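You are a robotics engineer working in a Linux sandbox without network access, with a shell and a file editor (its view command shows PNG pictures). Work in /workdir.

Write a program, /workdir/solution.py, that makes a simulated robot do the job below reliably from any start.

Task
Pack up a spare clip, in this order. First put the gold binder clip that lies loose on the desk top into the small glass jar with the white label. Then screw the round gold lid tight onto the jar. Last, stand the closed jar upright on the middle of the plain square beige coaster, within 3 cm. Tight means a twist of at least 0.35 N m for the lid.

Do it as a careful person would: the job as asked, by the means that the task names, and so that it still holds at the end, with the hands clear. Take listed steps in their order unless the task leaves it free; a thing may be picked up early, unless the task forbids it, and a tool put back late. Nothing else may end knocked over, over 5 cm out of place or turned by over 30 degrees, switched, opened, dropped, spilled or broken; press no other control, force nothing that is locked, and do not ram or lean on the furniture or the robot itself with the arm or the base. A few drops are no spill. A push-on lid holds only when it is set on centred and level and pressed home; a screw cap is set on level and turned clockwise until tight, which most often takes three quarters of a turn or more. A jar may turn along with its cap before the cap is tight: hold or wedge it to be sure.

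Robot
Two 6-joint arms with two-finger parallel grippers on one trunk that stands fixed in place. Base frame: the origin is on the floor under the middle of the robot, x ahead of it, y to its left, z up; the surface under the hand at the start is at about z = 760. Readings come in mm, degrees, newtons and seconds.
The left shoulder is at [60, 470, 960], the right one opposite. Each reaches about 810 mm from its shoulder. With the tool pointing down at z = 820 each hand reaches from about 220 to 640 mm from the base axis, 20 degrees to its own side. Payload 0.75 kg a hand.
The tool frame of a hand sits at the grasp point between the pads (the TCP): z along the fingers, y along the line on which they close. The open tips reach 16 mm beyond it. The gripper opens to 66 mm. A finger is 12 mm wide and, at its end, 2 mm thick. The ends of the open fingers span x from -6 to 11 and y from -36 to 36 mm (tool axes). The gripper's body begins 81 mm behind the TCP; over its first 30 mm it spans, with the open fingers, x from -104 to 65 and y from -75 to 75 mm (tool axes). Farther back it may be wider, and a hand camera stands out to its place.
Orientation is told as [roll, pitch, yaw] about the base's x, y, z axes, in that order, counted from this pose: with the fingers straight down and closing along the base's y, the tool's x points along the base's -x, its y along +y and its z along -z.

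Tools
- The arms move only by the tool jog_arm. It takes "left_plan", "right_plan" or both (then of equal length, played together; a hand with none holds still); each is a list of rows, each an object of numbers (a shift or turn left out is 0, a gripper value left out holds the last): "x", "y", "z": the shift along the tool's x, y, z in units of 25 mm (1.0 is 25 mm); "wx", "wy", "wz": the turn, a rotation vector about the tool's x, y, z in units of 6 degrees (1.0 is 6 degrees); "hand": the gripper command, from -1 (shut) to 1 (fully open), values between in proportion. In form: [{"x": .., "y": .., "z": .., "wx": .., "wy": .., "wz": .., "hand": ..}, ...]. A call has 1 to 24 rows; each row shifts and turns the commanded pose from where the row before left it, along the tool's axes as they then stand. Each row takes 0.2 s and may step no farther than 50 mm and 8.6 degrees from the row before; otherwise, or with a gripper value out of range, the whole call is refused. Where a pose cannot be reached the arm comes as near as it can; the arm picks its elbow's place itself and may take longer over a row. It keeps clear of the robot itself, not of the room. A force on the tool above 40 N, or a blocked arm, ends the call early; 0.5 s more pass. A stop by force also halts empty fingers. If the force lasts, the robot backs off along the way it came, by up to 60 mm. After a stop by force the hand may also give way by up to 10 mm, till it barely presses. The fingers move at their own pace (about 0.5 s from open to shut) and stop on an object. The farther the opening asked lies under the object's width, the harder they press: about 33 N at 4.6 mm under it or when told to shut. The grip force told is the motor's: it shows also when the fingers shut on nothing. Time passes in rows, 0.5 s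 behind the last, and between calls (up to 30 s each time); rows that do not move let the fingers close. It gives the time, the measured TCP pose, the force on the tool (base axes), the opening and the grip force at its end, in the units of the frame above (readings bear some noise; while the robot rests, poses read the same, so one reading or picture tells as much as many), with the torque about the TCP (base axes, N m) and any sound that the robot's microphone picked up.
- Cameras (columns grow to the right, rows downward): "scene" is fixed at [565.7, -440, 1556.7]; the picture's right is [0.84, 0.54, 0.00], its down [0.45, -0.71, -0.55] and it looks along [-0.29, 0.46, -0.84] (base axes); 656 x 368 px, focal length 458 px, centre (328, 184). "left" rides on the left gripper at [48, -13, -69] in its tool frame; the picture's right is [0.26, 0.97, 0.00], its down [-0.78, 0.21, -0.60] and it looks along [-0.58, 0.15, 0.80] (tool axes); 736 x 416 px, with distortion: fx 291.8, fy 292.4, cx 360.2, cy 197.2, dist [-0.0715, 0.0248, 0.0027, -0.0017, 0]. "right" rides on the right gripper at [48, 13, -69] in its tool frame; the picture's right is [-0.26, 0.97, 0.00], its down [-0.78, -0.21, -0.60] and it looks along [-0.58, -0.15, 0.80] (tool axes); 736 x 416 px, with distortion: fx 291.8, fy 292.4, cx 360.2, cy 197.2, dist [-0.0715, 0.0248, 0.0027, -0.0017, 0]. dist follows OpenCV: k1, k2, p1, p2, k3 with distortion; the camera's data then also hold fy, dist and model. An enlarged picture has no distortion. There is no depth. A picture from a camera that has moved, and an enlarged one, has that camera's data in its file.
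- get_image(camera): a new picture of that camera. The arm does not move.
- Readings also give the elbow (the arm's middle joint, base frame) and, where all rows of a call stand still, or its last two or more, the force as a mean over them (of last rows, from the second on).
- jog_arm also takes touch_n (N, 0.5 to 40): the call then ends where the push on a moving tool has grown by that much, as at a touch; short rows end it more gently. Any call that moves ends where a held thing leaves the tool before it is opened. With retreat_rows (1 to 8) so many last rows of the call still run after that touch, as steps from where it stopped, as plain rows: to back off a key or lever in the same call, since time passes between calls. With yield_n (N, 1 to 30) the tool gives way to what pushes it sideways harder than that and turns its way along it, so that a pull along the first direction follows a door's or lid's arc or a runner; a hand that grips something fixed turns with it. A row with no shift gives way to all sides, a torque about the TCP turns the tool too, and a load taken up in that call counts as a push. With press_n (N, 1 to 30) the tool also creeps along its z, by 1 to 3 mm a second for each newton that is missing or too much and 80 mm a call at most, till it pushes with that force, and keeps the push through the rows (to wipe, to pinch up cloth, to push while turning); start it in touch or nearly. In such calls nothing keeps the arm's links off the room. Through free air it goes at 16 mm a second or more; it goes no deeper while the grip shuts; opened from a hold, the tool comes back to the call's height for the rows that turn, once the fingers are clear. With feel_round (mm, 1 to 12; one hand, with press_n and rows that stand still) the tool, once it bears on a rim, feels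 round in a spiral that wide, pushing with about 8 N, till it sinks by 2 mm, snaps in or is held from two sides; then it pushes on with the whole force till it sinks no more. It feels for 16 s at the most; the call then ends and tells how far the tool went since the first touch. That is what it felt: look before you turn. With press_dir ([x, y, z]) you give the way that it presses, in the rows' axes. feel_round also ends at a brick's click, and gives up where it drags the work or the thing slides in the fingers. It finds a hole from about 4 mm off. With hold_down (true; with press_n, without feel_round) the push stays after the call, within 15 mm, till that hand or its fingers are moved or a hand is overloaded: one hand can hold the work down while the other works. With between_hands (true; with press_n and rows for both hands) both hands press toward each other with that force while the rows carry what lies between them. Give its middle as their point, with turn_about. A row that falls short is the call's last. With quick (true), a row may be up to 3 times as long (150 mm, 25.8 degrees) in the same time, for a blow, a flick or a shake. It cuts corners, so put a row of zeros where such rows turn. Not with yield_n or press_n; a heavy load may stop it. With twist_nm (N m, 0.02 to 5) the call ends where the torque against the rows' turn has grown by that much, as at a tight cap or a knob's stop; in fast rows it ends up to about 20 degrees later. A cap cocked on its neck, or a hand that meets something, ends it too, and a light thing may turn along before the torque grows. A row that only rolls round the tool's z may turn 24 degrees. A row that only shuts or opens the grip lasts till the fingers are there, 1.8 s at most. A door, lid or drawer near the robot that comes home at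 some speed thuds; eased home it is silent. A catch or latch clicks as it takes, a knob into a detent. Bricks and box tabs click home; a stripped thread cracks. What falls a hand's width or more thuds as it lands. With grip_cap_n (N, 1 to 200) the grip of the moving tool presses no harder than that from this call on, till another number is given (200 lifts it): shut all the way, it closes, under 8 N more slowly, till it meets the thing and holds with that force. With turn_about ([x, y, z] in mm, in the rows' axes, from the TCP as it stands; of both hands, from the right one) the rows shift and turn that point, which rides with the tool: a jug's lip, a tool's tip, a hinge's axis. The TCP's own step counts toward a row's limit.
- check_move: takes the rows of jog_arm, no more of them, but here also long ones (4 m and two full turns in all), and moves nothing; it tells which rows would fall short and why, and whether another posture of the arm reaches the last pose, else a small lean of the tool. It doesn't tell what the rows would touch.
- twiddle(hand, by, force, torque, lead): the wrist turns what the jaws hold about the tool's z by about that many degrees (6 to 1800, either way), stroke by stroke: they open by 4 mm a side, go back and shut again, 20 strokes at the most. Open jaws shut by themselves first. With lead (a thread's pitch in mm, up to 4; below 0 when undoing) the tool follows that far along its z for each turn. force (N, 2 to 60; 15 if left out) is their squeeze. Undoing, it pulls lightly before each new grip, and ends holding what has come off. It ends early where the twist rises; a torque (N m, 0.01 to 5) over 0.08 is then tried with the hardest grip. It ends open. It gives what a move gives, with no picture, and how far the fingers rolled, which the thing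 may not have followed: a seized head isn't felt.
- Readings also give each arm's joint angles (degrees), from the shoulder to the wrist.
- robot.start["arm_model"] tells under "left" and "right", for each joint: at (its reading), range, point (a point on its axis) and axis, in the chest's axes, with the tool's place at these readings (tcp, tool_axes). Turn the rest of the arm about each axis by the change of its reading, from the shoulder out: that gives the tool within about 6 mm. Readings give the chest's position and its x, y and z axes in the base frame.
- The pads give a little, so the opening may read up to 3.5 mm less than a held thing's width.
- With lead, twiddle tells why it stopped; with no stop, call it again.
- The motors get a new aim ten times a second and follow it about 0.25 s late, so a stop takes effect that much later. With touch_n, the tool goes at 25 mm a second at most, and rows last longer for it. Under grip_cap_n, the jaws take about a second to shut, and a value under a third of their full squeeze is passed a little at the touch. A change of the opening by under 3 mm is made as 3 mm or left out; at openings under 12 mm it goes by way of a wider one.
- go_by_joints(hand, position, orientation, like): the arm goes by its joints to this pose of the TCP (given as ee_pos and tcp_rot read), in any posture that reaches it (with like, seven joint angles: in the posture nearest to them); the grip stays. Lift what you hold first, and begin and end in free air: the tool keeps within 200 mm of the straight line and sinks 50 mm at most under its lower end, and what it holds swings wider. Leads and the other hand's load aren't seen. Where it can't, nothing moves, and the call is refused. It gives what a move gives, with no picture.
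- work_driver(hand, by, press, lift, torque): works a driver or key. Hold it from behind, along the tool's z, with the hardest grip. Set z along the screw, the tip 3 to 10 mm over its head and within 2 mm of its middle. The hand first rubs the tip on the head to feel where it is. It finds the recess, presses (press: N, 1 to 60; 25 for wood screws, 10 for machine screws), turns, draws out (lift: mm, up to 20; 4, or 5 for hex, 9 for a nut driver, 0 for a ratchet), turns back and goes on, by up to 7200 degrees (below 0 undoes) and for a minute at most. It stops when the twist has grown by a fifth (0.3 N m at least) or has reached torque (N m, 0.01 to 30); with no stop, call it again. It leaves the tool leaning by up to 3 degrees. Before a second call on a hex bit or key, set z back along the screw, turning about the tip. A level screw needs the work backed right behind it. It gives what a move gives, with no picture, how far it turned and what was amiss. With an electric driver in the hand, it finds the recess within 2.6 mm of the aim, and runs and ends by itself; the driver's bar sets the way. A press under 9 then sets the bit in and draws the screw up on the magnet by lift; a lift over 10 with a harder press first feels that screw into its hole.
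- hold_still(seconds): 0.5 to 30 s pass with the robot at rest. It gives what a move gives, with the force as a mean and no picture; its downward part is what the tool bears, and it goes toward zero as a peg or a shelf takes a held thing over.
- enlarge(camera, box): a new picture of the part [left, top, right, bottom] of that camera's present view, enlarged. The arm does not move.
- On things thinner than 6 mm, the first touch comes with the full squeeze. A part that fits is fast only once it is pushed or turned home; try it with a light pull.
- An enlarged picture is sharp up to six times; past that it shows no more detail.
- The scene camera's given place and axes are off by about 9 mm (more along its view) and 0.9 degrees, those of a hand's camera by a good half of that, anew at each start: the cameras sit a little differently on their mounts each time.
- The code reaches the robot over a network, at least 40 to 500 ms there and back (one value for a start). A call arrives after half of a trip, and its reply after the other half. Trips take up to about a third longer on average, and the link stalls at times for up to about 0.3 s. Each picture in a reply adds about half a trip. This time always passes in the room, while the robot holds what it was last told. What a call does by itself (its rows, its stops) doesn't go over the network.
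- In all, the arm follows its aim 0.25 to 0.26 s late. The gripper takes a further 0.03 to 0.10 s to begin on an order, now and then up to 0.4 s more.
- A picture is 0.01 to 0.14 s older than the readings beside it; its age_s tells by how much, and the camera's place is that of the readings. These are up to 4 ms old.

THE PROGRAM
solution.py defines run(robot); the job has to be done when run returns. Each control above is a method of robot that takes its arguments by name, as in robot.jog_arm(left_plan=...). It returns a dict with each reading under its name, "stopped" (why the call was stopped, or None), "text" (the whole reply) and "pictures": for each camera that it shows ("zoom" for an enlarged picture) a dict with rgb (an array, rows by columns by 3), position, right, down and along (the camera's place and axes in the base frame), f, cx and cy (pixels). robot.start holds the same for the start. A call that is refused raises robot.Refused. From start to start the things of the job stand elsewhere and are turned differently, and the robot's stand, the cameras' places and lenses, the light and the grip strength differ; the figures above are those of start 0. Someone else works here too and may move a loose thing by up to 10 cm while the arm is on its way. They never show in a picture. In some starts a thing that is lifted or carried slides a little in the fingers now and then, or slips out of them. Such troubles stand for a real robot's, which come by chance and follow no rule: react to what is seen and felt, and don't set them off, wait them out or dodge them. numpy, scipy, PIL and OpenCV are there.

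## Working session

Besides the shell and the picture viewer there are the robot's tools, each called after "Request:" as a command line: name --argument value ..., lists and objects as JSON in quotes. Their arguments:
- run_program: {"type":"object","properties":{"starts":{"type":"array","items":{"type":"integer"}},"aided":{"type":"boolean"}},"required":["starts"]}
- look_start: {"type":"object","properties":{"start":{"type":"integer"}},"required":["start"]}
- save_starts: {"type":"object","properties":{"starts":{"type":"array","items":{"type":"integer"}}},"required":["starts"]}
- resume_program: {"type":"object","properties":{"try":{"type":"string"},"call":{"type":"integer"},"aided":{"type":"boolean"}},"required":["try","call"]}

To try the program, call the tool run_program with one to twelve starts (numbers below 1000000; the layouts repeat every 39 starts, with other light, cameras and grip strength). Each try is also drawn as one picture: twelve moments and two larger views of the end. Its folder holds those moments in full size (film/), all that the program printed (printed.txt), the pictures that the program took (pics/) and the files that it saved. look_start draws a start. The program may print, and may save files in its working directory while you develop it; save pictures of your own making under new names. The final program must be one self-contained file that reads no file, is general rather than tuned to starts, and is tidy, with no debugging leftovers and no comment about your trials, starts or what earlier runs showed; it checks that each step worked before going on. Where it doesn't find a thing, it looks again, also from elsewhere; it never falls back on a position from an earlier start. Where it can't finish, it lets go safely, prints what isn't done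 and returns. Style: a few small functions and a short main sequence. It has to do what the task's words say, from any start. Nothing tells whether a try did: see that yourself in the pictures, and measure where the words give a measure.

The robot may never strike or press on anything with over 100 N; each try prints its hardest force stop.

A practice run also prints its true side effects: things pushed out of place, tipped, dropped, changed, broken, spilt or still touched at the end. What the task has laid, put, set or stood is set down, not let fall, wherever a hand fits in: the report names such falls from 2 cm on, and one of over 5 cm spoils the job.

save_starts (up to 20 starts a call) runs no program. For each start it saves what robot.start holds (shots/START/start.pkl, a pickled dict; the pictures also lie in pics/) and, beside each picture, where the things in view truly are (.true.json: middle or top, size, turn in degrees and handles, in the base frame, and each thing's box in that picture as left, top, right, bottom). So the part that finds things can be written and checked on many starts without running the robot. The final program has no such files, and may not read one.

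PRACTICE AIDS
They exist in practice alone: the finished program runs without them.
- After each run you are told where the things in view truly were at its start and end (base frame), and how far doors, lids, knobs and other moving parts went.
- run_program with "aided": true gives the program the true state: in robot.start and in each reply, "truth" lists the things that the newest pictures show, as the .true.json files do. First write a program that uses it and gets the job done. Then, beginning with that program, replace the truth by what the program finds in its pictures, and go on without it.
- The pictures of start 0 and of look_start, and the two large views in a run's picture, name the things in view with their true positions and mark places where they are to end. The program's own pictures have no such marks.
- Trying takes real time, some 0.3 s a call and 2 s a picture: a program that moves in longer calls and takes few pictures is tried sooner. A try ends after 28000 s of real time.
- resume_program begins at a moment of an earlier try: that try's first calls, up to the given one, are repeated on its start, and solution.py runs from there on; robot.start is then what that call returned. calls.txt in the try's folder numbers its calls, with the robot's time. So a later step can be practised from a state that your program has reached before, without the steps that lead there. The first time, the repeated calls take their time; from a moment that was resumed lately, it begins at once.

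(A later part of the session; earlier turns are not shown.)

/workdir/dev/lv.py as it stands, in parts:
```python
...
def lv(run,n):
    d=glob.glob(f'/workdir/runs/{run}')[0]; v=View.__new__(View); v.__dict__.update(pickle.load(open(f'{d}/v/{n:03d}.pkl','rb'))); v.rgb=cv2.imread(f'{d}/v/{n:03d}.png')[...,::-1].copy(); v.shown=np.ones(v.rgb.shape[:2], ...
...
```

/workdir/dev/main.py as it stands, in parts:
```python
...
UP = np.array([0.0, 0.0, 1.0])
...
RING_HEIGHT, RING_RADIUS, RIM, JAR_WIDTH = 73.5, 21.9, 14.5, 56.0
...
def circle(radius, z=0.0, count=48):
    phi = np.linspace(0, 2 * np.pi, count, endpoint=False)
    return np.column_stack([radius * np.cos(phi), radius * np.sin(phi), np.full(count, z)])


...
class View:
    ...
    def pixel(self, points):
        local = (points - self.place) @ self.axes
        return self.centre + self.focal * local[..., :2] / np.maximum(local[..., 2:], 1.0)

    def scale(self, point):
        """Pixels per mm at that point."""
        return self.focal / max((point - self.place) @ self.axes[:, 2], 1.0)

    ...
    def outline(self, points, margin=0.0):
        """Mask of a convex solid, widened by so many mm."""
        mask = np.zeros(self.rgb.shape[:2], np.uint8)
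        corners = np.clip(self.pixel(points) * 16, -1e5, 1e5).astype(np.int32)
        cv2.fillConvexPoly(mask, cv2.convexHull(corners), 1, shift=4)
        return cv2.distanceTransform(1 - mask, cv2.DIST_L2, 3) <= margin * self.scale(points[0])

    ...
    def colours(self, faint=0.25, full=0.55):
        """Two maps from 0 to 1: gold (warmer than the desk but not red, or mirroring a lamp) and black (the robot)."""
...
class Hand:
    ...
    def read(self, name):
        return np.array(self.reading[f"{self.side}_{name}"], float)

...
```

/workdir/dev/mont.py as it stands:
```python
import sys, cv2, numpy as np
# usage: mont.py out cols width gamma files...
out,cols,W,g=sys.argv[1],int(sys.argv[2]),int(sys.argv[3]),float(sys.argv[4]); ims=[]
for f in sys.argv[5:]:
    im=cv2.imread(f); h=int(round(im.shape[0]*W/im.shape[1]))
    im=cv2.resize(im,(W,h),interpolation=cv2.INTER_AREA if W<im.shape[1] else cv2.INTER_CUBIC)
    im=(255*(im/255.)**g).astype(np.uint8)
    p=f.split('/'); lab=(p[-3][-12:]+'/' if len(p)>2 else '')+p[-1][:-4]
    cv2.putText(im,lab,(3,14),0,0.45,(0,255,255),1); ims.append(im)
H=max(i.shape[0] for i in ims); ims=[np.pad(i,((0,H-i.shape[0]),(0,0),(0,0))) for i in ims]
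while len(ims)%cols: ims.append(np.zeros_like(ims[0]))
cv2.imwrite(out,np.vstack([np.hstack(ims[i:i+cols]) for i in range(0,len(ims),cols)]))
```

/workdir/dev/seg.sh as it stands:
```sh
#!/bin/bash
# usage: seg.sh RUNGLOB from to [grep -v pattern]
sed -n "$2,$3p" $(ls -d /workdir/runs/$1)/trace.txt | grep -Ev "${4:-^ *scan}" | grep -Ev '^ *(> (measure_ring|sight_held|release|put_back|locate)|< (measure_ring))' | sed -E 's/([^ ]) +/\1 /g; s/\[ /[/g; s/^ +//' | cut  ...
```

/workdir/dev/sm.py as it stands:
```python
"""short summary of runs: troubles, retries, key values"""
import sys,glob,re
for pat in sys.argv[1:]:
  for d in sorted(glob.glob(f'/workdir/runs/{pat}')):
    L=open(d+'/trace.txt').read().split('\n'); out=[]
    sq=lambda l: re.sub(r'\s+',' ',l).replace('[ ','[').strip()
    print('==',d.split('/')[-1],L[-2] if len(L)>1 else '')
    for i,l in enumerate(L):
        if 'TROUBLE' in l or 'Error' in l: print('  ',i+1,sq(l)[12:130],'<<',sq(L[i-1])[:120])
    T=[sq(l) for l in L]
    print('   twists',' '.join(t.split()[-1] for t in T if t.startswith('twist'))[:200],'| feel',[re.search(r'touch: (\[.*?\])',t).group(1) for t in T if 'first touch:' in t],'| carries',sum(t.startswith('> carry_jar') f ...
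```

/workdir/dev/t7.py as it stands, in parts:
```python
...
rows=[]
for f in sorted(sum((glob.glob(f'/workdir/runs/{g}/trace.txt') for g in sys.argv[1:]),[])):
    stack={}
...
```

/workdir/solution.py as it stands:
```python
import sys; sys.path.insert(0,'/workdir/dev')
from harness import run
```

Request:
run_program --starts '[2028,2029,2030,2033,2034,2036,2039,2040,2041,2042,2044,2045]' --aided true

```text
start 2028: the program ran to its end; ended at 498 s after 294 calls; force stops 0; side effects: none; picture: runs/033_start2028/film.png
truly, at the start (base frame, mm): binder clip middle [350.0, 40.0, 768.0], turned 165.0 degrees; clip jar middle [447.0, -10.0, 804.0], turned -160.0 degrees; chipboard blank middle [439.0, -181.0, 762.0], turned -76.0 degrees; washi tape roll middle [550.0, -220.0, 767.0], turned -90.0 degrees; lid middle [470.0, 140.0, 767.0], turned -90.0 degrees; chipboard divider middle [615.0, -104.0, 761.0], turned -92.0 degrees; chipboard divider middle [615.0, 6.0, 761.0], turned -90.0 degrees; rubber stamp middle [540.0, 260.0, 792.0], turned -90.0 degrees
truly, at the end (base frame, mm): binder clip middle [436.0, -181.0, 783.0], turned 86.0 degrees; bead jar top [441.0, -183.0, 768.0], turned -162.0 degrees; clip jar middle [441.0, -183.0, 808.0], turned -162.0 degrees; chipboard blank middle [439.0, -181.0, 762.0], turned -76.0 degrees; lid middle [441.0, -183.0, 848.0], turned -24.0 degrees; ink pad lid middle [540.0, 360.0, 776.0], turned -90.0 degrees; rubber stamp middle [540.0, 260.0, 792.0], turned -90.0 degrees; ink pad middle [540.0, 360.0, 768.0], turned -90.0 degrees; washi tape roll middle [550.0, -220.0, 767.0], turned -90.0 degrees; ink pad lid middle [540.0, 470.0, 776.0], turned -90.0 degrees; ink pad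 middle [540.0, 470.0, 768.0], turned -90.0 degrees; ink blending tool middle [540.0, 560.0, 795.0], turned -90.0 degrees; paint brush middle [280.0, 700.0, 764.0], turned -90.0 degrees; sponge middle [495.0, 645.0, 776.0]
truly, parts that move: hutch drawer slides from 0 (shut) to 164 (open) mm: 0 at the start, 0 to 0 on the way, 0 at the end
Retreating: the clip is not where it was
The lid is tightened to 0.45 N m.
The jar stands 2 mm from the coaster's middle.
Done.

start 2029: the program ran to its end; ended at 549 s after 270 calls; force stops 0; side effects: none; picture: runs/033_start2029/film.png
truly, at the start (base frame, mm): binder clip middle [318.0, -32.0, 768.0], turned -133.0 degrees; clip jar middle [472.0, 3.0, 804.0], turned -45.0 degrees; chipboard blank middle [442.0, -133.0, 762.0], turned 161.0 degrees; lid middle [470.0, 90.0, 767.0], turned -90.0 degrees; rubber stamp middle [540.0, 210.0, 792.0], turned -90.0 degrees; washi tape roll middle [550.0, -270.0, 767.0], turned -90.0 degrees; ink pad lid middle [540.0, 310.0, 776.0], turned -90.0 degrees; chipboard divider middle [615.0, 66.0, 761.0], turned -88.0 degrees; ink pad middle [540.0, 310.0, 768.0], turned -90.0 degrees; chipboard divider middle [615.0, -154.0, 761.0], turned -92.0 degrees; chipboard divider middle [615.0, -44.0, 761.0], turned -90.0 degrees; day planner pad middle [665.0, 250.0, 764.0], turned -90.0 degrees; ink pad lid middle [540.0, 420.0, 776.0], turned -90.0 degrees
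truly, at the end (base frame, mm): binder clip middle [442.0, -140.0, 783.0], turned 84.0 degrees; bead jar top [441.0, -138.0, 768.0], turned -46.0 degrees; clip jar middle [441.0, -138.0, 808.0], turned -46.0 degrees; chipboard blank middle [442.0, -133.0, 762.0], turned 161.0 degrees; lid middle [441.0, -138.0, 848.0], turned -21.0 degrees; ink pad lid middle [540.0, 310.0, 776.0], turned -90.0 degrees; ink pad lid middle [540.0, 420.0, 776.0], turned -90.0 degrees; ink pad middle [540.0, 310.0, 768.0], turned -90.0 degrees; ink pad middle [540.0, 420.0, 768.0], turned -90.0 degrees; washi tape roll middle [550.0, -270.0, 767.0], turned -90.0 degrees; rubber stamp middle [540.0, 210.0, 792.0], turned -90.0 degrees; ink blending tool middle [540.0, 510.0, 795.0], turned -90.0 degrees; paint brush middle [280.0, 650.0, 764.0], turned -90.0 degrees; sponge middle [495.0, 595.0, 776.0]
truly, parts that move: stapler arm turns from 0 (shut) to 9 (open) degrees: -0 at the start, -0 to -0 on the way, -0 at the end
The lid is tightened to 0.51 N m.
The jar stands 4 mm from the coaster's middle.
Done.

start 2030: the program ran to its end; ended at 441 s after 286 calls; force stops 0; side effects: none; picture: runs/033_start2030/film.png
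truly, at the start (base frame, mm): binder clip middle [346.0, 44.0, 768.0], turned 170.0 degrees; bead jar top [427.0, -1.0, 764.0], turned 174.0 degrees; clip jar middle [427.0, -1.0, 804.0], turned 174.0 degrees; chipboard blank middle [348.0, -182.0, 762.0], turned -67.0 degrees; washi tape roll middle [550.0, -220.0, 767.0], turned -90.0 degrees; lid middle [470.0, 140.0, 767.0], turned -90.0 degrees; chipboard divider middle [615.0, -104.0, 761.0], turned -92.0 degrees; chipboard divider middle [615.0, 6.0, 761.0], turned -90.0 degrees; rubber stamp middle [540.0, 260.0, 792.0], turned -90.0 degrees; chipboard divider middle [615.0, 116.0, 761.0], turned -88.0 degrees
truly, at the end (base frame, mm): binder clip middle [355.0, -182.0, 783.0], turned -20.0 degrees; bead jar top [354.0, -182.0, 768.0], turned 167.0 degrees; clip jar middle [354.0, -182.0, 808.0], turned 167.0 degrees; chipboard blank middle [348.0, -182.0, 762.0], turned -67.0 degrees; lid middle [354.0, -182.0, 848.0], turned -30.0 degrees; ink pad lid middle [540.0, 360.0, 776.0], turned -90.0 degrees; ink pad middle [540.0, 360.0, 768.0], turned -90.0 degrees; rubber stamp middle [540.0, 260.0, 792.0], turned -90.0 degrees; ink pad lid middle [540.0, 470.0, 776.0], turned -90.0 degrees; washi tape roll middle [550.0, -220.0, 767.0], turned -90.0 degrees; ink pad middle [540.0, 470.0, 768.0], turned -90.0 degrees; ink blending tool middle [540.0, 560.0, 795.0], turned -90.0 degrees; paint brush middle [280.0, 700.0, 764.0], turned -90.0 degrees; sponge middle [495.0, 645.0, 776.0]
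truly, parts that move: hutch drawer slides from 0 (shut) to 164 (open) mm: 0 at the start, 0 to 0 on the way, 0 at the end
The lid is tightened to 0.44 N m.
The jar stands 1 mm from the coaster's middle.
Done.

start 2033: the program ran to its end; ended at 396 s after 246 calls; force stops 0; side effects: none; picture: runs/033_start2033/film.png
truly, at the start (base frame, mm): binder clip middle [242.0, -30.0, 768.0], turned 45.0 degrees; bead jar top [351.0, 68.0, 764.0], turned -69.0 degrees; clip jar middle [351.0, 68.0, 804.0], turned -69.0 degrees; chipboard blank middle [471.0, -40.0, 762.0], turned 46.0 degrees; lid middle [470.0, 190.0, 767.0], turned -90.0 degrees; rubber stamp middle [540.0, 310.0, 792.0], turned -90.0 degrees; ink pad lid middle [540.0, 410.0, 776.0], turned -90.0 degrees; ink pad middle [540.0, 410.0, 768.0], turned -90.0 degrees; chipboard divider middle [615.0, 166.0, 761.0], turned -88.0 degrees; chipboard divider middle [615.0, 56.0, 761.0], turned -90.0 degrees; day planner pad middle [665.0, 350.0, 764.0], turned -90.0 degrees; ink pad lid middle [540.0, 520.0, 776.0], turned -90.0 degrees; washi tape roll middle [550.0, -170.0, 767.0], turned -90.0 degrees; ink pad middle [540.0, 520.0, 768.0], turned -90.0 degrees
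truly, at the end (base frame, mm): binder clip middle [474.0, -42.0, 776.0], turned -85.0 degrees; bead jar top [473.0, -38.0, 768.0], turned -70.0 degrees; clip jar middle [473.0, -38.0, 808.0], turned -70.0 degrees; chipboard blank middle [471.0, -40.0, 762.0], turned 46.0 degrees; rubber stamp middle [540.0, 310.0, 792.0], turned -90.0 degrees; ink pad lid middle [540.0, 410.0, 776.0], turned -90.0 degrees; ink pad middle [540.0, 410.0, 768.0], turned -90.0 degrees; ink pad lid middle [540.0, 520.0, 776.0], turned -90.0 degrees; ink pad middle [540.0, 520.0, 768.0], turned -90.0 degrees; lid middle [473.0, -38.0, 848.0], turned -30.0 degrees; washi tape roll middle [550.0, -170.0, 767.0], turned -90.0 degrees; ink blending tool middle [540.0, 610.0, 795.0], turned -90.0 degrees
truly, parts that move: hutch drawer slides from 0 (shut) to 164 (open) mm: 0 at the start, 0 to 0 on the way, 0 at the end
The lid is tightened to 0.45 N m.
The jar stands 1 mm from the coaster's middle.
Done.

start 2034: the program ran to its end; ended at 430 s after 261 calls; force stops 0; side effects: none; picture: runs/033_start2034/film.png
truly, at the start (base frame, mm): binder clip middle [338.0, -71.0, 768.0], turned -102.0 degrees; bead jar top [433.0, -40.0, 764.0], turned 81.0 degrees; clip jar middle [433.0, -40.0, 804.0], turned 81.0 degrees; chipboard blank middle [399.0, -158.0, 762.0], turned 20.0 degrees; lid middle [470.0, 140.0, 767.0], turned -90.0 degrees; rubber stamp middle [540.0, 260.0, 792.0], turned -90.0 degrees; chipboard divider middle [615.0, 116.0, 761.0], turned -88.0 degrees; ink pad lid middle [540.0, 360.0, 776.0], turned -90.0 degrees; ink pad middle [540.0, 360.0, 768.0], turned -90.0 degrees; chipboard divider middle [615.0, 6.0, 761.0], turned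 -90.0 degrees; washi tape roll middle [550.0, -220.0, 767.0], turned -90.0 degrees
truly, at the end (base frame, mm): binder clip middle [402.0, -153.0, 783.0], turned 22.0 degrees; bead jar top [399.0, -158.0, 768.0], turned 78.0 degrees; clip jar middle [399.0, -158.0, 808.0], turned 78.0 degrees; chipboard blank middle [399.0, -158.0, 762.0], turned 20.0 degrees; lid middle [399.0, -158.0, 848.0], turned -28.0 degrees; ink pad lid middle [540.0, 360.0, 776.0], turned -90.0 degrees; ink pad middle [540.0, 360.0, 768.0], turned -90.0 degrees; rubber stamp middle [540.0, 260.0, 792.0], turned -90.0 degrees; ink pad lid middle [540.0, 470.0, 776.0], turned -90.0 degrees; washi tape roll middle [550.0, -220.0, 767.0], turned -90.0 degrees; ink blending tool middle [540.0, 560.0, 795.0], turned -90.0 degrees; paint brush middle [280.0, 700.0, 764.0], turned -90.0 degrees; sponge middle [495.0, 645.0, 776.0]
truly, parts that move: hutch drawer slides from 0 (shut) to 164 (open) mm: 0 at the start, 0 to 0 on the way, 0 at the end
Retreating: the right arm was stopped: stopped in row 1 (right hand): the held thing left the tool; the commanded pose is now the measured one
The lid is tightened to 0.45 N m.
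The jar stands 3 mm from the coaster's middle.
Done.

start 2036: the program ran to its end; ended at 454 s after 266 calls; force stops 0; side effects: none; picture: runs/033_start2036/film.png
truly, at the start (base frame, mm): binder clip middle [392.0, 165.0, 768.0], turned 180.0 degrees; bead jar top [481.0, 83.0, 764.0], turned -149.0 degrees; clip jar middle [481.0, 83.0, 804.0], turned -149.0 degrees; chipboard blank middle [441.0, -169.0, 762.0], turned 25.0 degrees; washi tape roll middle [600.0, -170.0, 767.0], turned -90.0 degrees; lid middle [520.0, 190.0, 767.0], turned -90.0 degrees; chipboard divider middle [665.0, -54.0, 761.0], turned -92.0 degrees; chipboard divider middle [665.0, 56.0, 761.0], turned -90.0 degrees; rubber stamp middle [590.0, 310.0, 792.0], turned -90.0 degrees
truly, at the end (base frame, mm): binder clip middle [441.0, -171.0, 776.0], turned -176.0 degrees; bead jar top [443.0, -174.0, 768.0], turned -148.0 degrees; clip jar middle [443.0, -174.0, 808.0], turned -148.0 degrees; chipboard blank middle [441.0, -169.0, 762.0], turned 25.0 degrees; lid middle [443.0, -174.0, 848.0], turned -33.0 degrees; rubber stamp middle [590.0, 310.0, 792.0], turned -90.0 degrees; ink pad lid middle [590.0, 410.0, 776.0], turned -90.0 degrees; ink pad middle [590.0, 410.0, 768.0], turned -90.0 degrees; washi tape roll middle [600.0, -170.0, 767.0], turned -90.0 degrees; ink pad lid middle [590.0, 520.0, 776.0], turned -90.0 degrees; ink pad middle [590.0, 520.0, 768.0], turned -90.0 degrees
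truly, parts that move: hutch drawer slides from 0 (shut) to 164 (open) mm: 0 at the start, 0 to 0 on the way, 0 at the end
The lid is tightened to 0.45 N m.
The jar stands 4 mm from the coaster's middle.
Done.

start 2039: the program ran to its end; ended at 410 s after 265 calls; force stops 0; side effects: none; picture: runs/033_start2039/film.png
truly, at the start (base frame, mm): binder clip middle [325.0, -17.0, 768.0], turned -30.0 degrees; bead jar top [431.0, 84.0, 764.0], turned -135.0 degrees; clip jar middle [431.0, 84.0, 804.0], turned -135.0 degrees; chipboard blank middle [435.0, -102.0, 762.0], turned -104.0 degrees; lid middle [470.0, 190.0, 767.0], turned -90.0 degrees; washi tape roll middle [550.0, -170.0, 767.0], turned -90.0 degrees; rubber stamp middle [540.0, 310.0, 792.0], turned -90.0 degrees; chipboard divider middle [615.0, -54.0, 761.0], turned -92.0 degrees
truly, at the end (base frame, mm): binder clip middle [434.0, -113.0, 783.0], turned 176.0 degrees; bead jar top [435.0, -104.0, 768.0], turned -134.0 degrees; clip jar middle [435.0, -104.0, 808.0], turned -134.0 degrees; chipboard blank middle [435.0, -102.0, 762.0], turned -104.0 degrees; lid middle [435.0, -104.0, 848.0], turned -29.0 degrees; rubber stamp middle [540.0, 310.0, 792.0], turned -90.0 degrees; ink pad lid middle [540.0, 410.0, 776.0], turned -90.0 degrees; ink pad middle [540.0, 410.0, 768.0], turned -90.0 degrees; ink pad lid middle [540.0, 520.0, 776.0], turned -90.0 degrees; ink pad middle [540.0, 520.0, 768.0], turned -90.0 degrees; washi tape roll middle [550.0, -170.0, 767.0], turned -90.0 degrees; ink blending tool middle [540.0, 610.0, 795.0], turned -90.0 degrees
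truly, parts that move: hutch drawer slides from 0 (shut) to 164 (open) mm: 0 at the start, 0 to 0 on the way, 0 at the end; stapler arm turns from 0 (shut) to 9 (open) degrees: -0 at the start, -0 to -0 on the way, -0 at the end
The lid is tightened to 0.45 N m.
The jar stands 3 mm from the coaster's middle.
Done.

start 2040: the program ran to its end; ended at 415 s after 278 calls; force stops 0; side effects: none; picture: runs/033_start2040/film.png
truly, at the start (base frame, mm): binder clip middle [372.0, 58.0, 768.0], turned -105.0 degrees; bead jar top [416.0, -108.0, 764.0], turned -20.0 degrees; clip jar middle [416.0, -108.0, 804.0], turned -20.0 degrees; chipboard blank middle [424.0, -212.0, 762.0], turned -10.0 degrees; lid middle [470.0, 90.0, 767.0], turned -90.0 degrees; washi tape roll middle [550.0, -270.0, 767.0], turned -90.0 degrees; rubber stamp middle [540.0, 210.0, 792.0], turned -90.0 degrees; chipboard divider middle [615.0, -154.0, 761.0], turned -92.0 degrees; ink pad lid middle [540.0, 310.0, 776.0], turned -90.0 degrees; ink pad middle [540.0, 310.0, 768.0], turned -90.0 degrees; chipboard divider middle [615.0, 66.0, 761.0], turned -88.0 degrees; chipboard divider middle [615.0, -44.0, 761.0], turned -90.0 degrees; artificial succulent middle [695.0, -453.0, 827.0], turned -90.0 degrees; hutch drawer middle [830.0, -238.0, 927.0], slid to 0.0 (shut 0.0, open 164.0); phone stand middle [830.0, -230.0, 1067.0], turned -90.0 degrees; memo pad middle [810.0, -455.0, 1014.0], turned -88.0 degrees
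truly, at the end (base frame, mm): binder clip middle [438.0, -217.0, 783.0], turned -106.0 degrees; bead jar top [429.0, -214.0, 768.0], turned -16.0 degrees; clip jar middle [429.0, -214.0, 808.0], turned -16.0 degrees; chipboard blank middle [424.0, -212.0, 762.0], turned -10.0 degrees; lid middle [429.0, -214.0, 848.0], turned -18.0 degrees; ink pad lid middle [540.0, 310.0, 776.0], turned -90.0 degrees; ink pad middle [540.0, 310.0, 768.0], turned -90.0 degrees; ink pad lid middle [540.0, 420.0, 776.0], turned -90.0 degrees; washi tape roll middle [550.0, -270.0, 767.0], turned -90.0 degrees; ink pad middle [540.0, 420.0, 768.0], turned -90.0 degrees; rubber stamp middle [540.0, 210.0, 792.0], turned -90.0 degrees; ink blending tool middle [540.0, 510.0, 795.0], turned -90.0 degrees; paint brush middle [280.0, 650.0, 764.0], turned -90.0 degrees
truly, parts that move: hutch drawer slides from 0 (shut) to 164 (open) mm: 0 at the start, 0 to 0 on the way, 0 at the end
The lid is tightened to 0.47 N m.
The jar stands 5 mm from the coaster's middle.
Done.

start 2041: the program ran to its end; ended at 501 s after 329 calls; force stops 0; side effects: none; picture: runs/033_start2041/film.png
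truly, at the start (base frame, mm): binder clip middle [469.0, -106.0, 768.0], turned -38.0 degrees; clip jar middle [457.0, 53.0, 804.0], turned 172.0 degrees; chipboard blank middle [371.0, -161.0, 762.0], turned -152.0 degrees; lid middle [470.0, 140.0, 767.0], turned -90.0 degrees; rubber stamp middle [540.0, 260.0, 792.0], turned -90.0 degrees; ink pad lid middle [540.0, 360.0, 776.0], turned -90.0 degrees; ink pad middle [540.0, 360.0, 768.0], turned -90.0 degrees; chipboard divider middle [615.0, 116.0, 761.0], turned -88.0 degrees; chipboard divider middle [615.0, 6.0, 761.0], turned -90.0 degrees; day planner pad middle [665.0, 300.0, 764.0], turned -90.0 degrees; ink pad lid middle [540.0, 470.0, 776.0], turned -90.0 degrees; washi tape roll middle [550.0, -220.0, 767.0], turned -90.0 degrees
truly, at the end (base frame, mm): binder clip middle [366.0, -159.0, 783.0], turned -166.0 degrees; bead jar top [370.0, -163.0, 768.0], turned 173.0 degrees; clip jar middle [370.0, -163.0, 808.0], turned 173.0 degrees; chipboard blank middle [371.0, -161.0, 762.0], turned -152.0 degrees; lid middle [370.0, -163.0, 848.0], turned -22.0 degrees; ink pad lid middle [540.0, 360.0, 776.0], turned -90.0 degrees; rubber stamp middle [540.0, 260.0, 792.0], turned -90.0 degrees; ink pad middle [540.0, 360.0, 768.0], turned -90.0 degrees; washi tape roll middle [550.0, -220.0, 767.0], turned -90.0 degrees; ink pad lid middle [540.0, 470.0, 776.0], turned -90.0 degrees; ink blending tool middle [540.0, 560.0, 795.0], turned -90.0 degrees
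truly, parts that move: hutch drawer slides from 0 (shut) to 164 (open) mm: 0 at the start, 0 to 0 on the way, 0 at the end
Retreating: the jar is not where it was
The lid is tightened to 0.50 N m.
The jar stands 3 mm from the coaster's middle.
Done.

start 2042: the program ran to its end; ended at 505 s after 282 calls; force stops 0; side effects: none; picture: runs/033_start2042/film.png
truly, at the start (base frame, mm): binder clip middle [303.0, -12.0, 768.0], turned 108.0 degrees; bead jar top [537.0, -4.0, 764.0], turned 179.0 degrees; clip jar middle [537.0, -4.0, 804.0], turned 179.0 degrees; chipboard blank middle [501.0, -198.0, 762.0], turned 8.0 degrees; lid middle [520.0, 190.0, 767.0], turned -90.0 degrees; washi tape roll middle [600.0, -170.0, 767.0], turned -90.0 degrees; rubber stamp middle [590.0, 310.0, 792.0], turned -90.0 degrees; chipboard divider middle [665.0, 166.0, 761.0], turned -88.0 degrees; chipboard divider middle [665.0, 56.0, 761.0], turned -90.0 degrees; chipboard divider middle [665.0, -54.0, 761.0], turned -92.0 degrees; ink pad lid middle [590.0, 410.0, 776.0], turned -90.0 degrees
truly, at the end (base frame, mm): binder clip middle [496.0, -202.0, 783.0], turned 177.0 degrees; bead jar top [502.0, -200.0, 768.0], turned 178.0 degrees; clip jar middle [502.0, -200.0, 808.0], turned 178.0 degrees; chipboard blank middle [501.0, -198.0, 762.0], turned 8.0 degrees; lid middle [502.0, -200.0, 848.0], turned -35.0 degrees; rubber stamp middle [590.0, 310.0, 792.0], turned -90.0 degrees; ink pad lid middle [590.0, 410.0, 776.0], turned -90.0 degrees; ink pad middle [590.0, 410.0, 768.0], turned -90.0 degrees; washi tape roll middle [600.0, -170.0, 767.0], turned -90.0 degrees; ink pad lid middle [590.0, 520.0, 776.0], turned -90.0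 degrees; ink pad middle [590.0, 520.0, 768.0], turned -90.0 degrees
truly, parts that move: embosser button slides from 0 (shut) to 7 (open) mm: -0 at the start, -0 to -0 on the way, -0 at the end; hutch drawer slides from 0 (shut) to 164 (open) mm: 0 at the start, 0 to 0 on the way, 0 at the end
The lid is tightened to 0.46 N m.
Retreating: the right arm was stopped: stopped in row 7 (right hand): the held thing left the tool; the commanded pose is now the measured one
The jar stands 2 mm from the coaster's middle.
Done.

start 2044: the program ran to its end; ended at 447 s after 251 calls; force stops 0; side effects: none; picture: runs/033_start2044/film.png
truly, at the start (base frame, mm): binder clip middle [325.0, -118.0, 768.0], turned 175.0 degrees; bead jar top [328.0, 47.0, 764.0], turned -74.0 degrees; clip jar middle [328.0, 47.0, 804.0], turned -74.0 degrees; chipboard blank middle [425.0, -218.0, 762.0], turned 45.0 degrees; lid middle [470.0, 140.0, 767.0], turned -90.0 degrees; rubber stamp middle [540.0, 260.0, 792.0], turned -90.0 degrees; washi tape roll middle [550.0, -220.0, 767.0], turned -90.0 degrees; chipboard divider middle [615.0, 116.0, 761.0], turned -88.0 degrees; chipboard divider middle [615.0, 6.0, 761.0], turned -90.0 degrees; ink pad lid middle [540.0, 360.0, 776.0], turned -90.0 degrees; ink pad middle [540.0, 360.0, 768.0], turned -90.0 degrees; chipboard divider middle [615.0, -104.0, 761.0], turned -92.0 degrees; day planner pad middle [665.0, 300.0, 764.0], turned -90.0 degrees
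truly, at the end (base frame, mm): binder clip middle [326.0, -116.0, 768.0], turned 176.0 degrees; bead jar top [423.0, -211.0, 768.0], turned -72.0 degrees; clip jar middle [423.0, -211.0, 808.0], turned -72.0 degrees; chipboard blank middle [425.0, -218.0, 762.0], turned 45.0 degrees; lid middle [423.0, -211.0, 848.0], turned -26.0 degrees; ink pad lid middle [540.0, 360.0, 776.0], turned -90.0 degrees; ink pad middle [540.0, 360.0, 768.0], turned -90.0 degrees; rubber stamp middle [540.0, 260.0, 792.0], turned -90.0 degrees; ink pad lid middle [540.0, 470.0, 776.0], turned -90.0 degrees; washi tape roll middle [550.0, -220.0, 767.0], turned -90.0 degrees; sponge middle [495.0, 645.0, 776.0]
truly, parts that move: embosser button slides from 0 (shut) to 7 (open) mm: -0 at the start, -0 to -0 on the way, -0 at the end; hutch drawer slides from 0 (shut) to 164 (open) mm: 0 at the start, 0 to 0 on the way, 0 at the end
Retreating: what the hand took is not in its fingers as it should be
The lid is tightened to 0.48 N m.
The jar stands 5 mm from the coaster's middle.
Done.

start 2045: the program ran to its end; ended at 500 s after 323 calls; force stops 0; side effects: none; picture: runs/033_start2045/film.png
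truly, at the start (base frame, mm): binder clip middle [310.0, -54.0, 768.0], turned -126.0 degrees; bead jar top [416.0, -24.0, 764.0], turned 114.0 degrees; clip jar middle [416.0, -24.0, 804.0], turned 114.0 degrees; chipboard blank middle [410.0, -124.0, 762.0], turned -176.0 degrees; lid middle [470.0, 140.0, 767.0], turned -90.0 degrees; washi tape roll middle [550.0, -220.0, 767.0], turned -90.0 degrees; rubber stamp middle [540.0, 260.0, 792.0], turned -90.0 degrees
truly, at the end (base frame, mm): binder clip middle [408.0, -116.0, 783.0], turned 58.0 degrees; bead jar top [408.0, -121.0, 768.0], turned 129.0 degrees; clip jar middle [408.0, -121.0, 808.0], turned 129.0 degrees; chipboard blank middle [410.0, -124.0, 762.0], turned -176.0 degrees; lid middle [408.0, -121.0, 848.0], turned -25.0 degrees; ink pad lid middle [540.0, 360.0, 776.0], turned -90.0 degrees; ink pad middle [540.0, 360.0, 768.0], turned -90.0 degrees; rubber stamp middle [540.0, 260.0, 792.0], turned -90.0 degrees; ink pad lid middle [540.0, 470.0, 776.0], turned -90.0 degrees; washi tape roll middle [550.0, -220.0, 767.0], turned -90.0 degrees; ink pad middle [540.0, 470.0, 768.0], turned -90.0 degrees; ink blending tool middle [540.0, 560.0, 795.0], turned -90.0 degrees; paint brush middle [280.0, 700.0, 764.0], turned -90.0 degrees
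truly, parts that move: hutch drawer slides from 0 (shut) to 164 (open) mm: 0 at the start, 0 to 0 on the way, 0 at the end
Retreating: the right arm was stopped: stopped in row 5 (right hand): the held thing left the tool; the commanded pose is now the measured one
Retreating: the right arm was stopped: stopped in row 5 (right hand): the held thing left the tool; the commanded pose is now the measured one
Retreating: the right arm was stopped: stopped in row 5 (right hand): the held thing left the tool; the commanded pose is now the measured one
The lid is tightened to 0.53 N m.
The jar stands 4 mm from the coaster's middle.
Done.
```

```bash
cd /workdir && cp dev/main_031.py solution.py && python3 dev/sm.py '033*' | cut -c1-220
```

```text
== 033_start2028 real 856.73
   77 sight_clip the clip is not where it was << fit_clip v33 -> ([352.6 -6.2 752.5] R[0. 0. 48.1] 0.00)
   78 s (<class 'main.Trouble'> <class '__main__.Refused'> <class 'ValueError'> <class 'cv2.error'>) << !!! TROUBLE sight_clip the clip is not where it was
   657 s (<class 'main.Trouble'> <class '__main__.Refused'> <class 'ValueError'> <class 'cv2.error'>) << < sight_closed_jar ([436.3 -195. 847.3] [436.9 -192.8 764. ])
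   twists 0.13 0.14 0.28 0.47 0.46 0.60 | feel ['[-5.1, 1.5, -8.8]'] | carries 2
== 033_start2029 real 908.06
   559 s (<class 'main.Trouble'> <class '__main__.Refused'> <class 'ValueError'> <class 'cv2.error'>) << < sight_closed_jar ([436.8 -147. 844.5] [439. -143.5 764. ])
   twists 0.09 0.12 0.18 0.41 0.48 0.64 | feel [] | carries 2
== 033_start2030 real 856.43
   619 s (<class 'main.Trouble'> <class '__main__.Refused'> <class 'ValueError'> <class 'cv2.error'>) << < sight_closed_jar ([351. -185.7 846.8] [350.6 -184.8 764. ])
   twists 0.13 0.12 0.24 0.40 0.38 0.51 0.53 0.55 0.57 0.55 | feel ['[-6.4, 1.9, -8.0]'] | carries 3
== 033_start2033 real 671.64
   520 s (<class 'main.Trouble'> <class '__main__.Refused'> <class 'ValueError'> <class 'cv2.error'>) << < sight_closed_jar ([464. -36.7 845.6] [465.4 -36.7 764. ])
   twists 0.14 0.10 0.21 0.38 0.45 0.47 0.50 0.53 0.56 0.59 | feel [] | carries 1
== 033_start2034 real 766.45
   252 carry_jar the right arm was stopped: stopped in row 1 (right hand): the held thing left the tool; the commanded pose i << TRUE clip jar [354, 35, 804] 81 0
   253 s (<class 'main.Trouble'> <class '__main__.Refused'> <class 'ValueError'> <class 'cv2.error'>) << !!! TROUBLE carry_jar the right arm was stopped: stopped in row 1 (right hand): the held thing left the tool; the c
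   556 s (<class 'main.Trouble'> <class '__main__.Refused'> <class 'ValueError'> <class 'cv2.error'>) << < sight_closed_jar ([393.1 -160.4 845.9] [396.3 -160.3 764. ])
   twists 0.17 0.04 0.21 0.45 0.55 0.61 0.62 | feel ['[-5.2, 2.6, -9.2]'] | carries 2
== 033_start2036 real 824.30
   581 s (<class 'main.Trouble'> <class '__main__.Refused'> <class 'ValueError'> <class 'cv2.error'>) << < sight_closed_jar ([440. -181.6 844.7] [440.6 -178.1 764. ])
   twists 0.12 0.12 0.22 0.44 0.47 0.47 0.57 0.58 | feel ['[-2.9, 1.2, -7.7]'] | carries 2
== 033_start2039 real 769.48
   567 s (<class 'main.Trouble'> <class '__main__.Refused'> <class 'ValueError'> <class 'cv2.error'>) << < sight_closed_jar ([430.1 -109.4 845.2] [432.4 -107.7 764. ])
   twists 0.13 0.15 0.19 0.48 0.48 0.54 0.60 | feel ['[-4.5, 2.5, -9.4]'] | carries 2
== 033_start2040 real 829.53
   618 s (<class 'main.Trouble'> <class '__main__.Refused'> <class 'ValueError'> <class 'cv2.error'>) << < sight_closed_jar ([430. -218.1 851. ] [433.5 -214. 764. ])
   twists 0.12 0.13 0.20 0.49 0.51 0.52 0.55 0.60 | feel [] | carries 3
== 033_start2041 real 974.28
   359 sight_mouth the jar is not where it was << fit_ring v173 -> ([352.9 41. 831.1] n[0. 0.] 0.18)
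   360 s (<class 'main.Trouble'> <class '__main__.Refused'> <class 'ValueError'> <class 'cv2.error'>) << !!! TROUBLE sight_mouth the jar is not where it was
   684 s (<class 'main.Trouble'> <class '__main__.Refused'> <class 'ValueError'> <class 'cv2.error'>) << < sight_closed_jar ([364.2 -172.9 846.6] [366.2 -170.5 764. ])
   twists 0.18 0.16 0.28 0.49 0.52 0.57 0.59 0.67 | feel ['[-7.0, 2.2, -8.3]'] | carries 2
== 033_start2042 real 962.54
   513 carry_jar the right arm was stopped: stopped in row 7 (right hand): the held thing left the tool; the commanded pose i << TRUE lid [398, 19, 844] -35 0
   514 s (<class 'main.Trouble'> <class '__main__.Refused'> <class 'ValueError'> <class 'cv2.error'>) << !!! TROUBLE carry_jar the right arm was stopped: stopped in row 7 (right hand): the held thing left the tool; the c
   592 s (<class 'main.Trouble'> <class '__main__.Refused'> <class 'ValueError'> <class 'cv2.error'>) << < sight_closed_jar ([498.4 -205.6 846.8] [500.4 -205.3 764. ])
   twists 0.04 0.11 0.21 0.49 0.56 0.59 | feel [] | carries 3
== 033_start2044 real 702.86
   181 sight_held what the hand took is not in its fingers as it should be << fit_solid v84 -> ([346.1 50.4 908.3] R[-57.1 -76.4 -56.6] 0.43)
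   182 s (<class 'main.Trouble'> <class '__main__.Refused'> <class 'ValueError'> <class 'cv2.error'>) << !!! TROUBLE sight_held what the hand took is not in its fingers as it should be
   506 s (<class 'main.Trouble'> <class '__main__.Refused'> <class 'ValueError'> <class 'cv2.error'>) << < sight_closed_jar ([413.3 -211.2 846.6] [417.8 -213.4 764. ])
   twists 0.12 0.15 0.16 0.48 0.54 0.50 0.58 0.55 0.59 0.63 | feel ['[0.3, 0.3, -0.2]'] | carries 1
== 033_start2045 real 837.81
   256 carry_jar the right arm was stopped: stopped in row 5 (right hand): the held thing left the tool; the commanded pose i << TRUE clip jar [416, -21, 804] 116 0
   257 s (<class 'main.Trouble'> <class '__main__.Refused'> <class 'ValueError'> <class 'cv2.error'>) << !!! TROUBLE carry_jar the right arm was stopped: stopped in row 5 (right hand): the held thing left the tool; the c
   304 carry_jar the right arm was stopped: stopped in row 5 (right hand): the held thing left the tool; the commanded pose i << TRUE clip jar [417, -15, 805] 122 2
   305 s (<class 'main.Trouble'> <class '__main__.Refused'> <class 'ValueError'> <class 'cv2.error'>) << !!! TROUBLE carry_jar the right arm was stopped: stopped in row 5 (right hand): the held thing left the tool; the c
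   355 carry_jar the right arm was stopped: stopped in row 5 (right hand): the held thing left the tool; the commanded pose i << TRUE clip jar [411, -13, 804] 127 0
   356 s (<class 'main.Trouble'> <class '__main__.Refused'> <class 'ValueError'> <class 'cv2.error'>) << !!! TROUBLE carry_jar the right arm was stopped: stopped in row 5 (right hand): the held thing left the tool; the c
   705 s (<class 'main.Trouble'> <class '__main__.Refused'> <class 'ValueError'> <class 'cv2.error'>) << < sight_closed_jar ([399.1 -126.7 847.7] [403.3 -128.1 764. ])
   twists 0.06 0.10 0.21 0.50 0.51 0.57 0.66 | feel [] | carries 5
```

```bash
cd /workdir; sed -i "s/if 'TROUBLE' in l or 'Error' in l:/if 'TROUBLE' in l or l.startswith('Traceback'):/" dev/sm.py; dev/seg.sh 033_start2044 135 235 '^ *(scan|#)' 150
```

```text
< locate [323.3 -131.6 768. ]
fit_solid v64 -> ([323.2 -134.1 761.9] R[0. 0. 75.] 0.72)
fit_solid v64 -> ([323.3 -133.3 761.8] R[0. 0. 88.3] 0.90)
fit_solid v64 -> ([323.3 -133.4 761.8] R[0. 0. 88.3] 0.90)
fit_solid v64 -> ([322.6 -134.6 763.6] R[-0. -0. -105.] 0.72)
fit_solid v64 -> ([322.1 -135.3 768.5] R[-0. -0. -92.] 0.88)
fit_solid v64 -> ([322.1 -135.3 768.5] R[-0. -0. -92.] 0.88)
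fit_clip v64 -> ([323.3 -133.4 761.8] R[0. 0. 88.3] 0.90)
< sight_clip ([323.3 -133.4 761.8] R[0. 0. 88.3])
fit_solid v71 -> ([330. -131.3 761.9] R[0. 0. 88.8] 0.89)
fit_solid v73 -> ([330.7 -132. 761.5] R[0. 0. 88.7] 0.91)
> take R [330.8 -126.1 767.1] R[15.5 -15.8 87.8] (21.00 28.00)
TRUE binder clip [326, -117, 768] 176 0
TRUE binder clip [327, -116, 789] 176 0
fit_solid v78 -> ([332.7 -129. 781.6] R[-0.1 -0.3 89. ] 0.86)
< sight_held ([11.8 -0.1 21. ] R[0. 20.5 -0. ])
< pick_clip ([11.8 -0.1 21. ] R[0. 20.5 -0. ])
> lower_clip R [346.9 40.6 842.3] ([11.8 -0.1 21. ] R[0. 20.5 -0. ]) R[43.9 59.4 -63.4]
> bring_to_mouth R [346.9 40.6 842.3] .. .. ([11.8 -0.1 21. ] R[0. 20.5 -0. ]) R[43.9 59.4 -63.4] tipped
TRUE binder clip [329, -119, 898] 175 0
TRUE binder clip [319, -79, 939] 142 21
TRUE binder clip [329, 31, 933] 32 86
TRUE binder clip [333, 47, 937] 19 91
TRUE binder clip [331, 47, 891] 19 92
fit_solid v84 -> ([346.1 50.4 908.3] R[-57.1 -76.4 -56.6] 0.43)
!!! TROUBLE sight_held what the hand took is not in its fingers as it should be
> clear_hands (<class 'main.Trouble'> <class '__main__.Refused'> <class 'ValueError'> <class 'cv2.error'>)
TRUE binder clip [332, 47, 952] 18 92
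TRUE binder clip [319, -73, 927] 142 16
TRUE binder clip [330, -118, 903] 175 1
TRUE binder clip [330, -114, 793] 176 1
TRUE binder clip [328, -117, 795] 176 0
TRUE binder clip [326, -116, 768] 176 1
TRUE binder clip [326, -116, 768] 176 0
> put_clip_in_jar 
< locate [322.8 36.8 833.5]
> clip_shows_in_jar R [322.8 36.8 833.5]
fit_ring v102 -> ([339.4 40.9 839.4] n[-6.1 1. ] 0.53)
fit_ring v106 -> ([339.3 40.4 840.9] n[-3.4 7.7] 0.53)
< clip_shows_in_jar True
> close_jar 
< locate [485.2 127.6 771. ]
> make_room {L:545 R:660} (([408.3 -214.8 764. ] 95) ([485.2 127.6 771. ] 105))
< locate [331.8 30.8 833.5]
> sight_jar R
```

```bash
cd /workdir && cat dev/lv.py && python3 dev/mont.py /tmp/m.png 2 736 0.8 runs/033_start2044/v/{078,084,102,106}.png
```

```text
import sys; sys.path.insert(0,'/workdir/dev')
import pickle, glob
from main import *
np.set_printoptions(suppress=True,linewidth=200,precision=1)
def lv(run,n):
    d=glob.glob(f'/workdir/runs/{run}')[0]; v=View.__new__(View); v.__dict__.update(pickle.load(open(f'{d}/v/{n:03d}.pkl','rb'))); v.rgb=cv2.imread(f'{d}/v/{n:03d}.png')[...,::-1].copy(); v.shown=np.ones(v.rgb.shape[:2],np.float32); return v
def draw(v,*pts,gamma=0.7,img=None):
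    im=(255*(v.rgb[...,::-1]/255.)**gamma).astype(np.uint8).copy() if img is None else cv2.cvtColor((img*255).astype(np.uint8),cv2.COLOR_GRAY2BGR)
    for P,c in zip(pts,[(255,0,0),(0,0,255),(0,255,0)]):
        for p in v.pixel(P): cv2.circle(im,tuple(int(x) for x in np.clip(p,-1e4,1e4)),2,c,-1)
    return im
def sheet(ims,cols,w=400,out='/workdir/view/a.png'):
    ims=[cv2.resize(i,(w,int(w*416/736)),interpolation=cv2.INTER_AREA) for i in ims]
    while len(ims)%cols: ims.append(ims[0]*0)
    cv2.imwrite(out,np.vstack([np.hstack(ims[i:i+cols]) for i in range(0,len(ims),cols)]))
def ringpts(c,a): return c+circle(RING_RADIUS)@tilt_onto(UP,a).T
```

View /tmp/m.png

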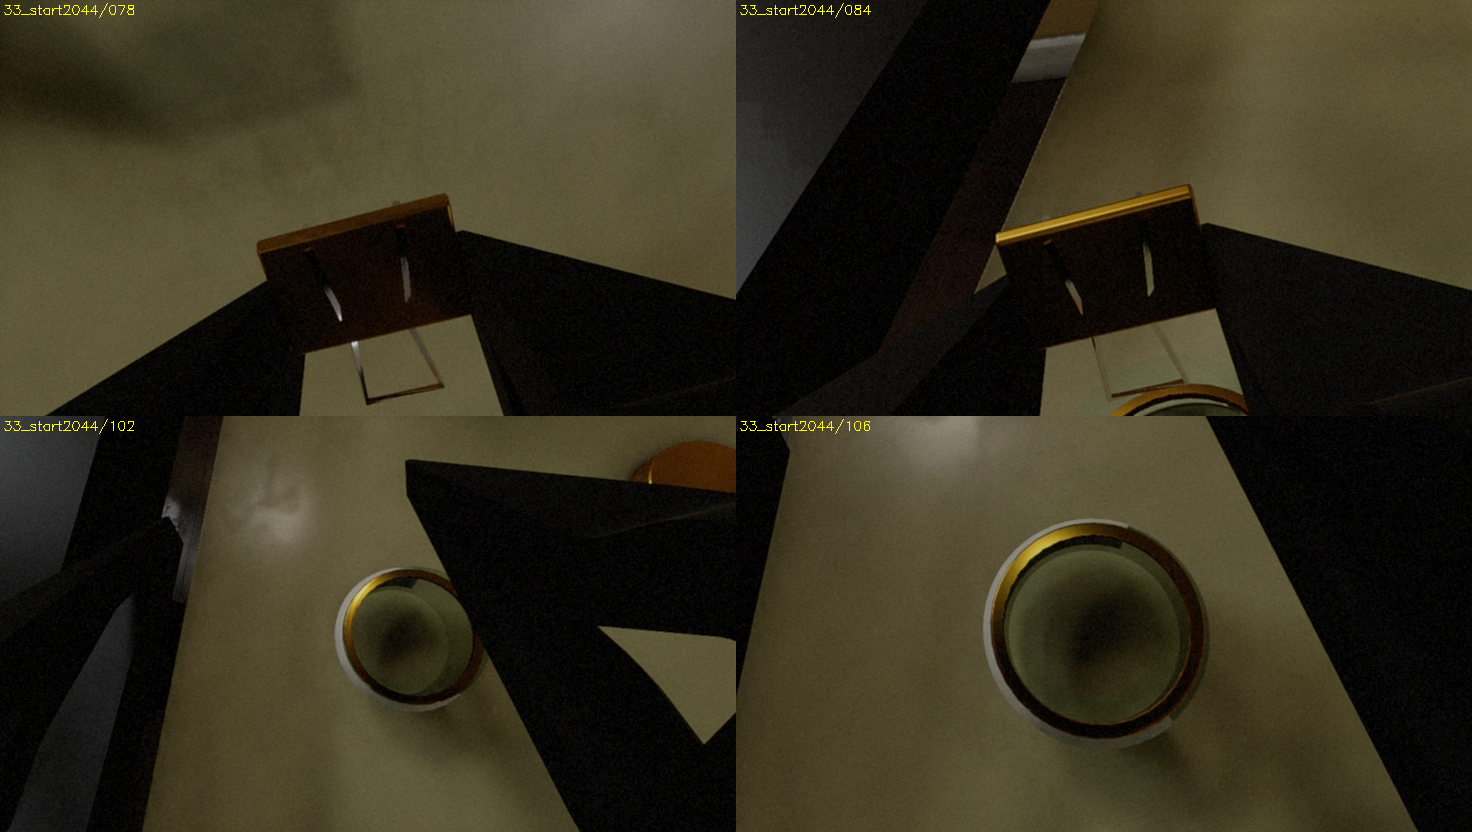

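```bash
cd /workdir/dev && cat > t8.py <<'E'
"""all looks into the jar: (run, n, ring, verdict)"""
from lv import *
import re,sys
def looks(*pats):
    out=[]
    for f in sorted(sum((glob.glob(f'/workdir/runs/{g}/trace.txt') for g in pats),[])):
        L=open(f).read().split('\n')
        for i,l in enumerate(L):
            if '< clip_shows_in_jar' in l:
                m=next(re.search(r'fit_ring v(\d+) -> \(\[(.*?)\]',x) for x in L[i::-1] if 'fit_ring v' in x)
                out.append((f.split('/')[-2],int(m[1]),np.array(m[2].split(),float),l.split()[-1]))
    return out
def crop(v,ring,img=None,r=26,size=150):
    c=v.pixel(ring); s=r*v.scale(ring)/(size/2)
    M=np.array([[s,0,c[0]-s*size/2],[0,s,c[1]-s*size/2]])
    return cv2.warpAffine(v.rgb[...,::-1] if img is None else img,M,(size,size),flags=cv2.INTER_LINEAR|cv2.WARP_INVERSE_MAP)
if __name__=='__main__':
    ims=[]
    for run,n,ring,ok in looks(*sys.argv[1:]):
        v=lv(run,n); im=crop(v,ring); im=np.clip(255*(im/np.percentile(v.rgb,90))**0.8*0.7,0,255).astype(np.uint8)
        area=v.colours()[0][v.outline(ring+circle(RING_RADIUS-4))].sum()/v.scale(ring-62*UP)**2
        cv2.putText(im,f'{run[1:3]}/{run[9:]} {area:.0f}',(2,11),0,0.42,(0,255,255)); ims.append(im)
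    while len(ims)%10: ims.append(ims[0]*0)
    cv2.imwrite('/workdir/view/a.png',np.vstack([np.hstack(ims[i:i+10]) for i in range(0,len(ims),10)]))
E
python3 t8.py '026*' '027*' '028*' '029*' '030*' '032*' '033*'
```

```text
(no output)
```

View /workdir/view/a.png

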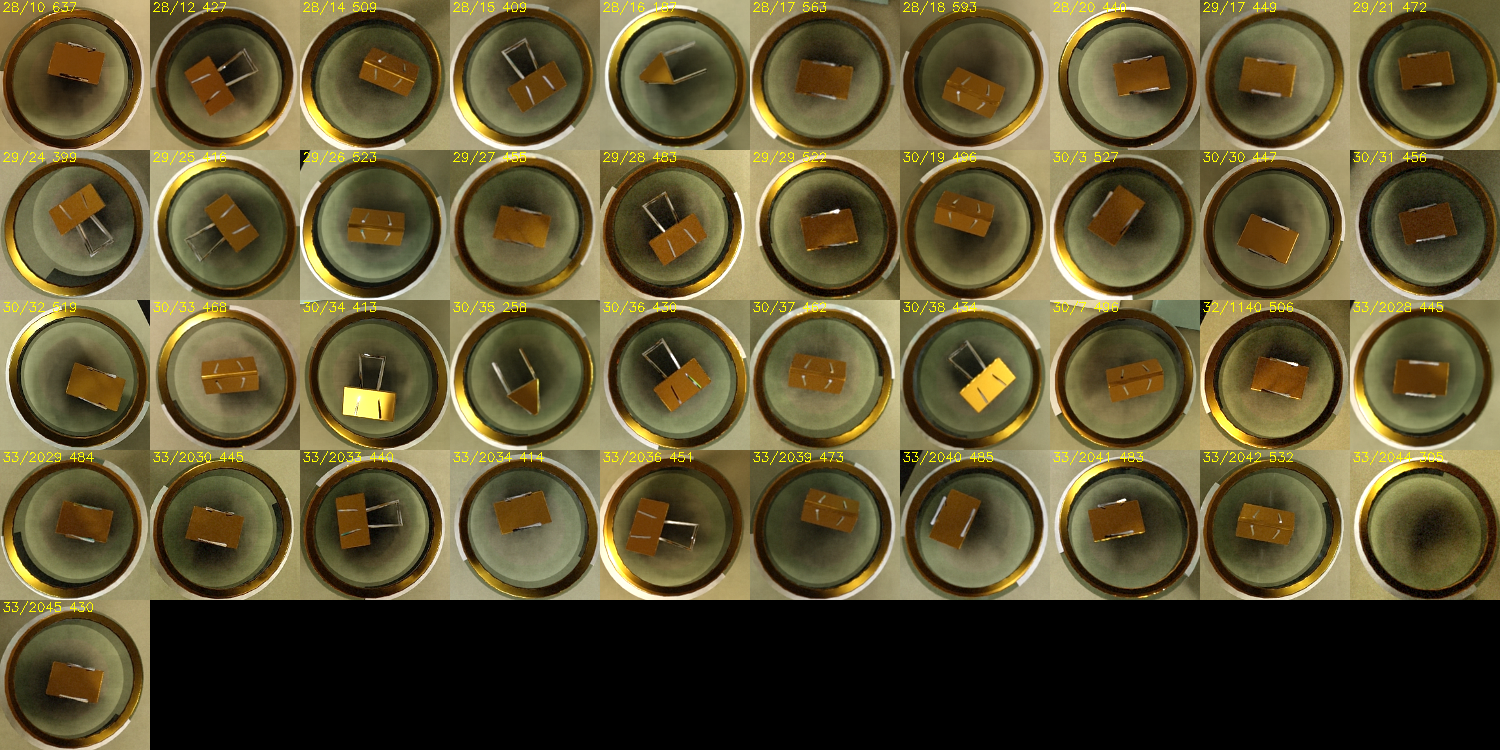

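```bash
cd /workdir/dev && cat > t9.py <<'E'
from t8 import *
rows=[]
for run,n,ring,ok in looks(*sys.argv[1:]):
    v=lv(run,n); s=v.scale(ring-62*UP)**2
    m=v.outline(ring+circle(RING_RADIUS-4)); m2=v.outline(ring+circle(RING_RADIUS-6))
    rows.append([v.colours(a,b)[0][k].sum()/s for k in (m,m2) for a,b in((.25,.55),(.5,.9),(.7,1.1),(.9,1.3))])
    if rows[-1][6]<330 or rows[-1][6]>480: print(run,n,np.round(rows[-1]))
print(np.percentile(rows,[10,50,90,100],axis=0).round())
E
python3 t9.py '028*' '029*' '030*' '032*' '033*'
```

```text
028_start16 95 [187. 155. 144. 136. 187. 155. 144. 136.]
030_start35 103 [258. 161. 143. 134. 254. 161. 143. 134.]
033_start2044 106 [305.  19.   1.   0. 276.  19.   1.   0.]
[[409. 366. 340. 318. 402. 359. 337. 318.]
 [456. 411. 391. 373. 455. 411. 391. 373.]
 [527. 447. 425. 397. 520. 442. 414. 396.]
 [637. 476. 449. 419. 593. 476. 449. 419.]]
```

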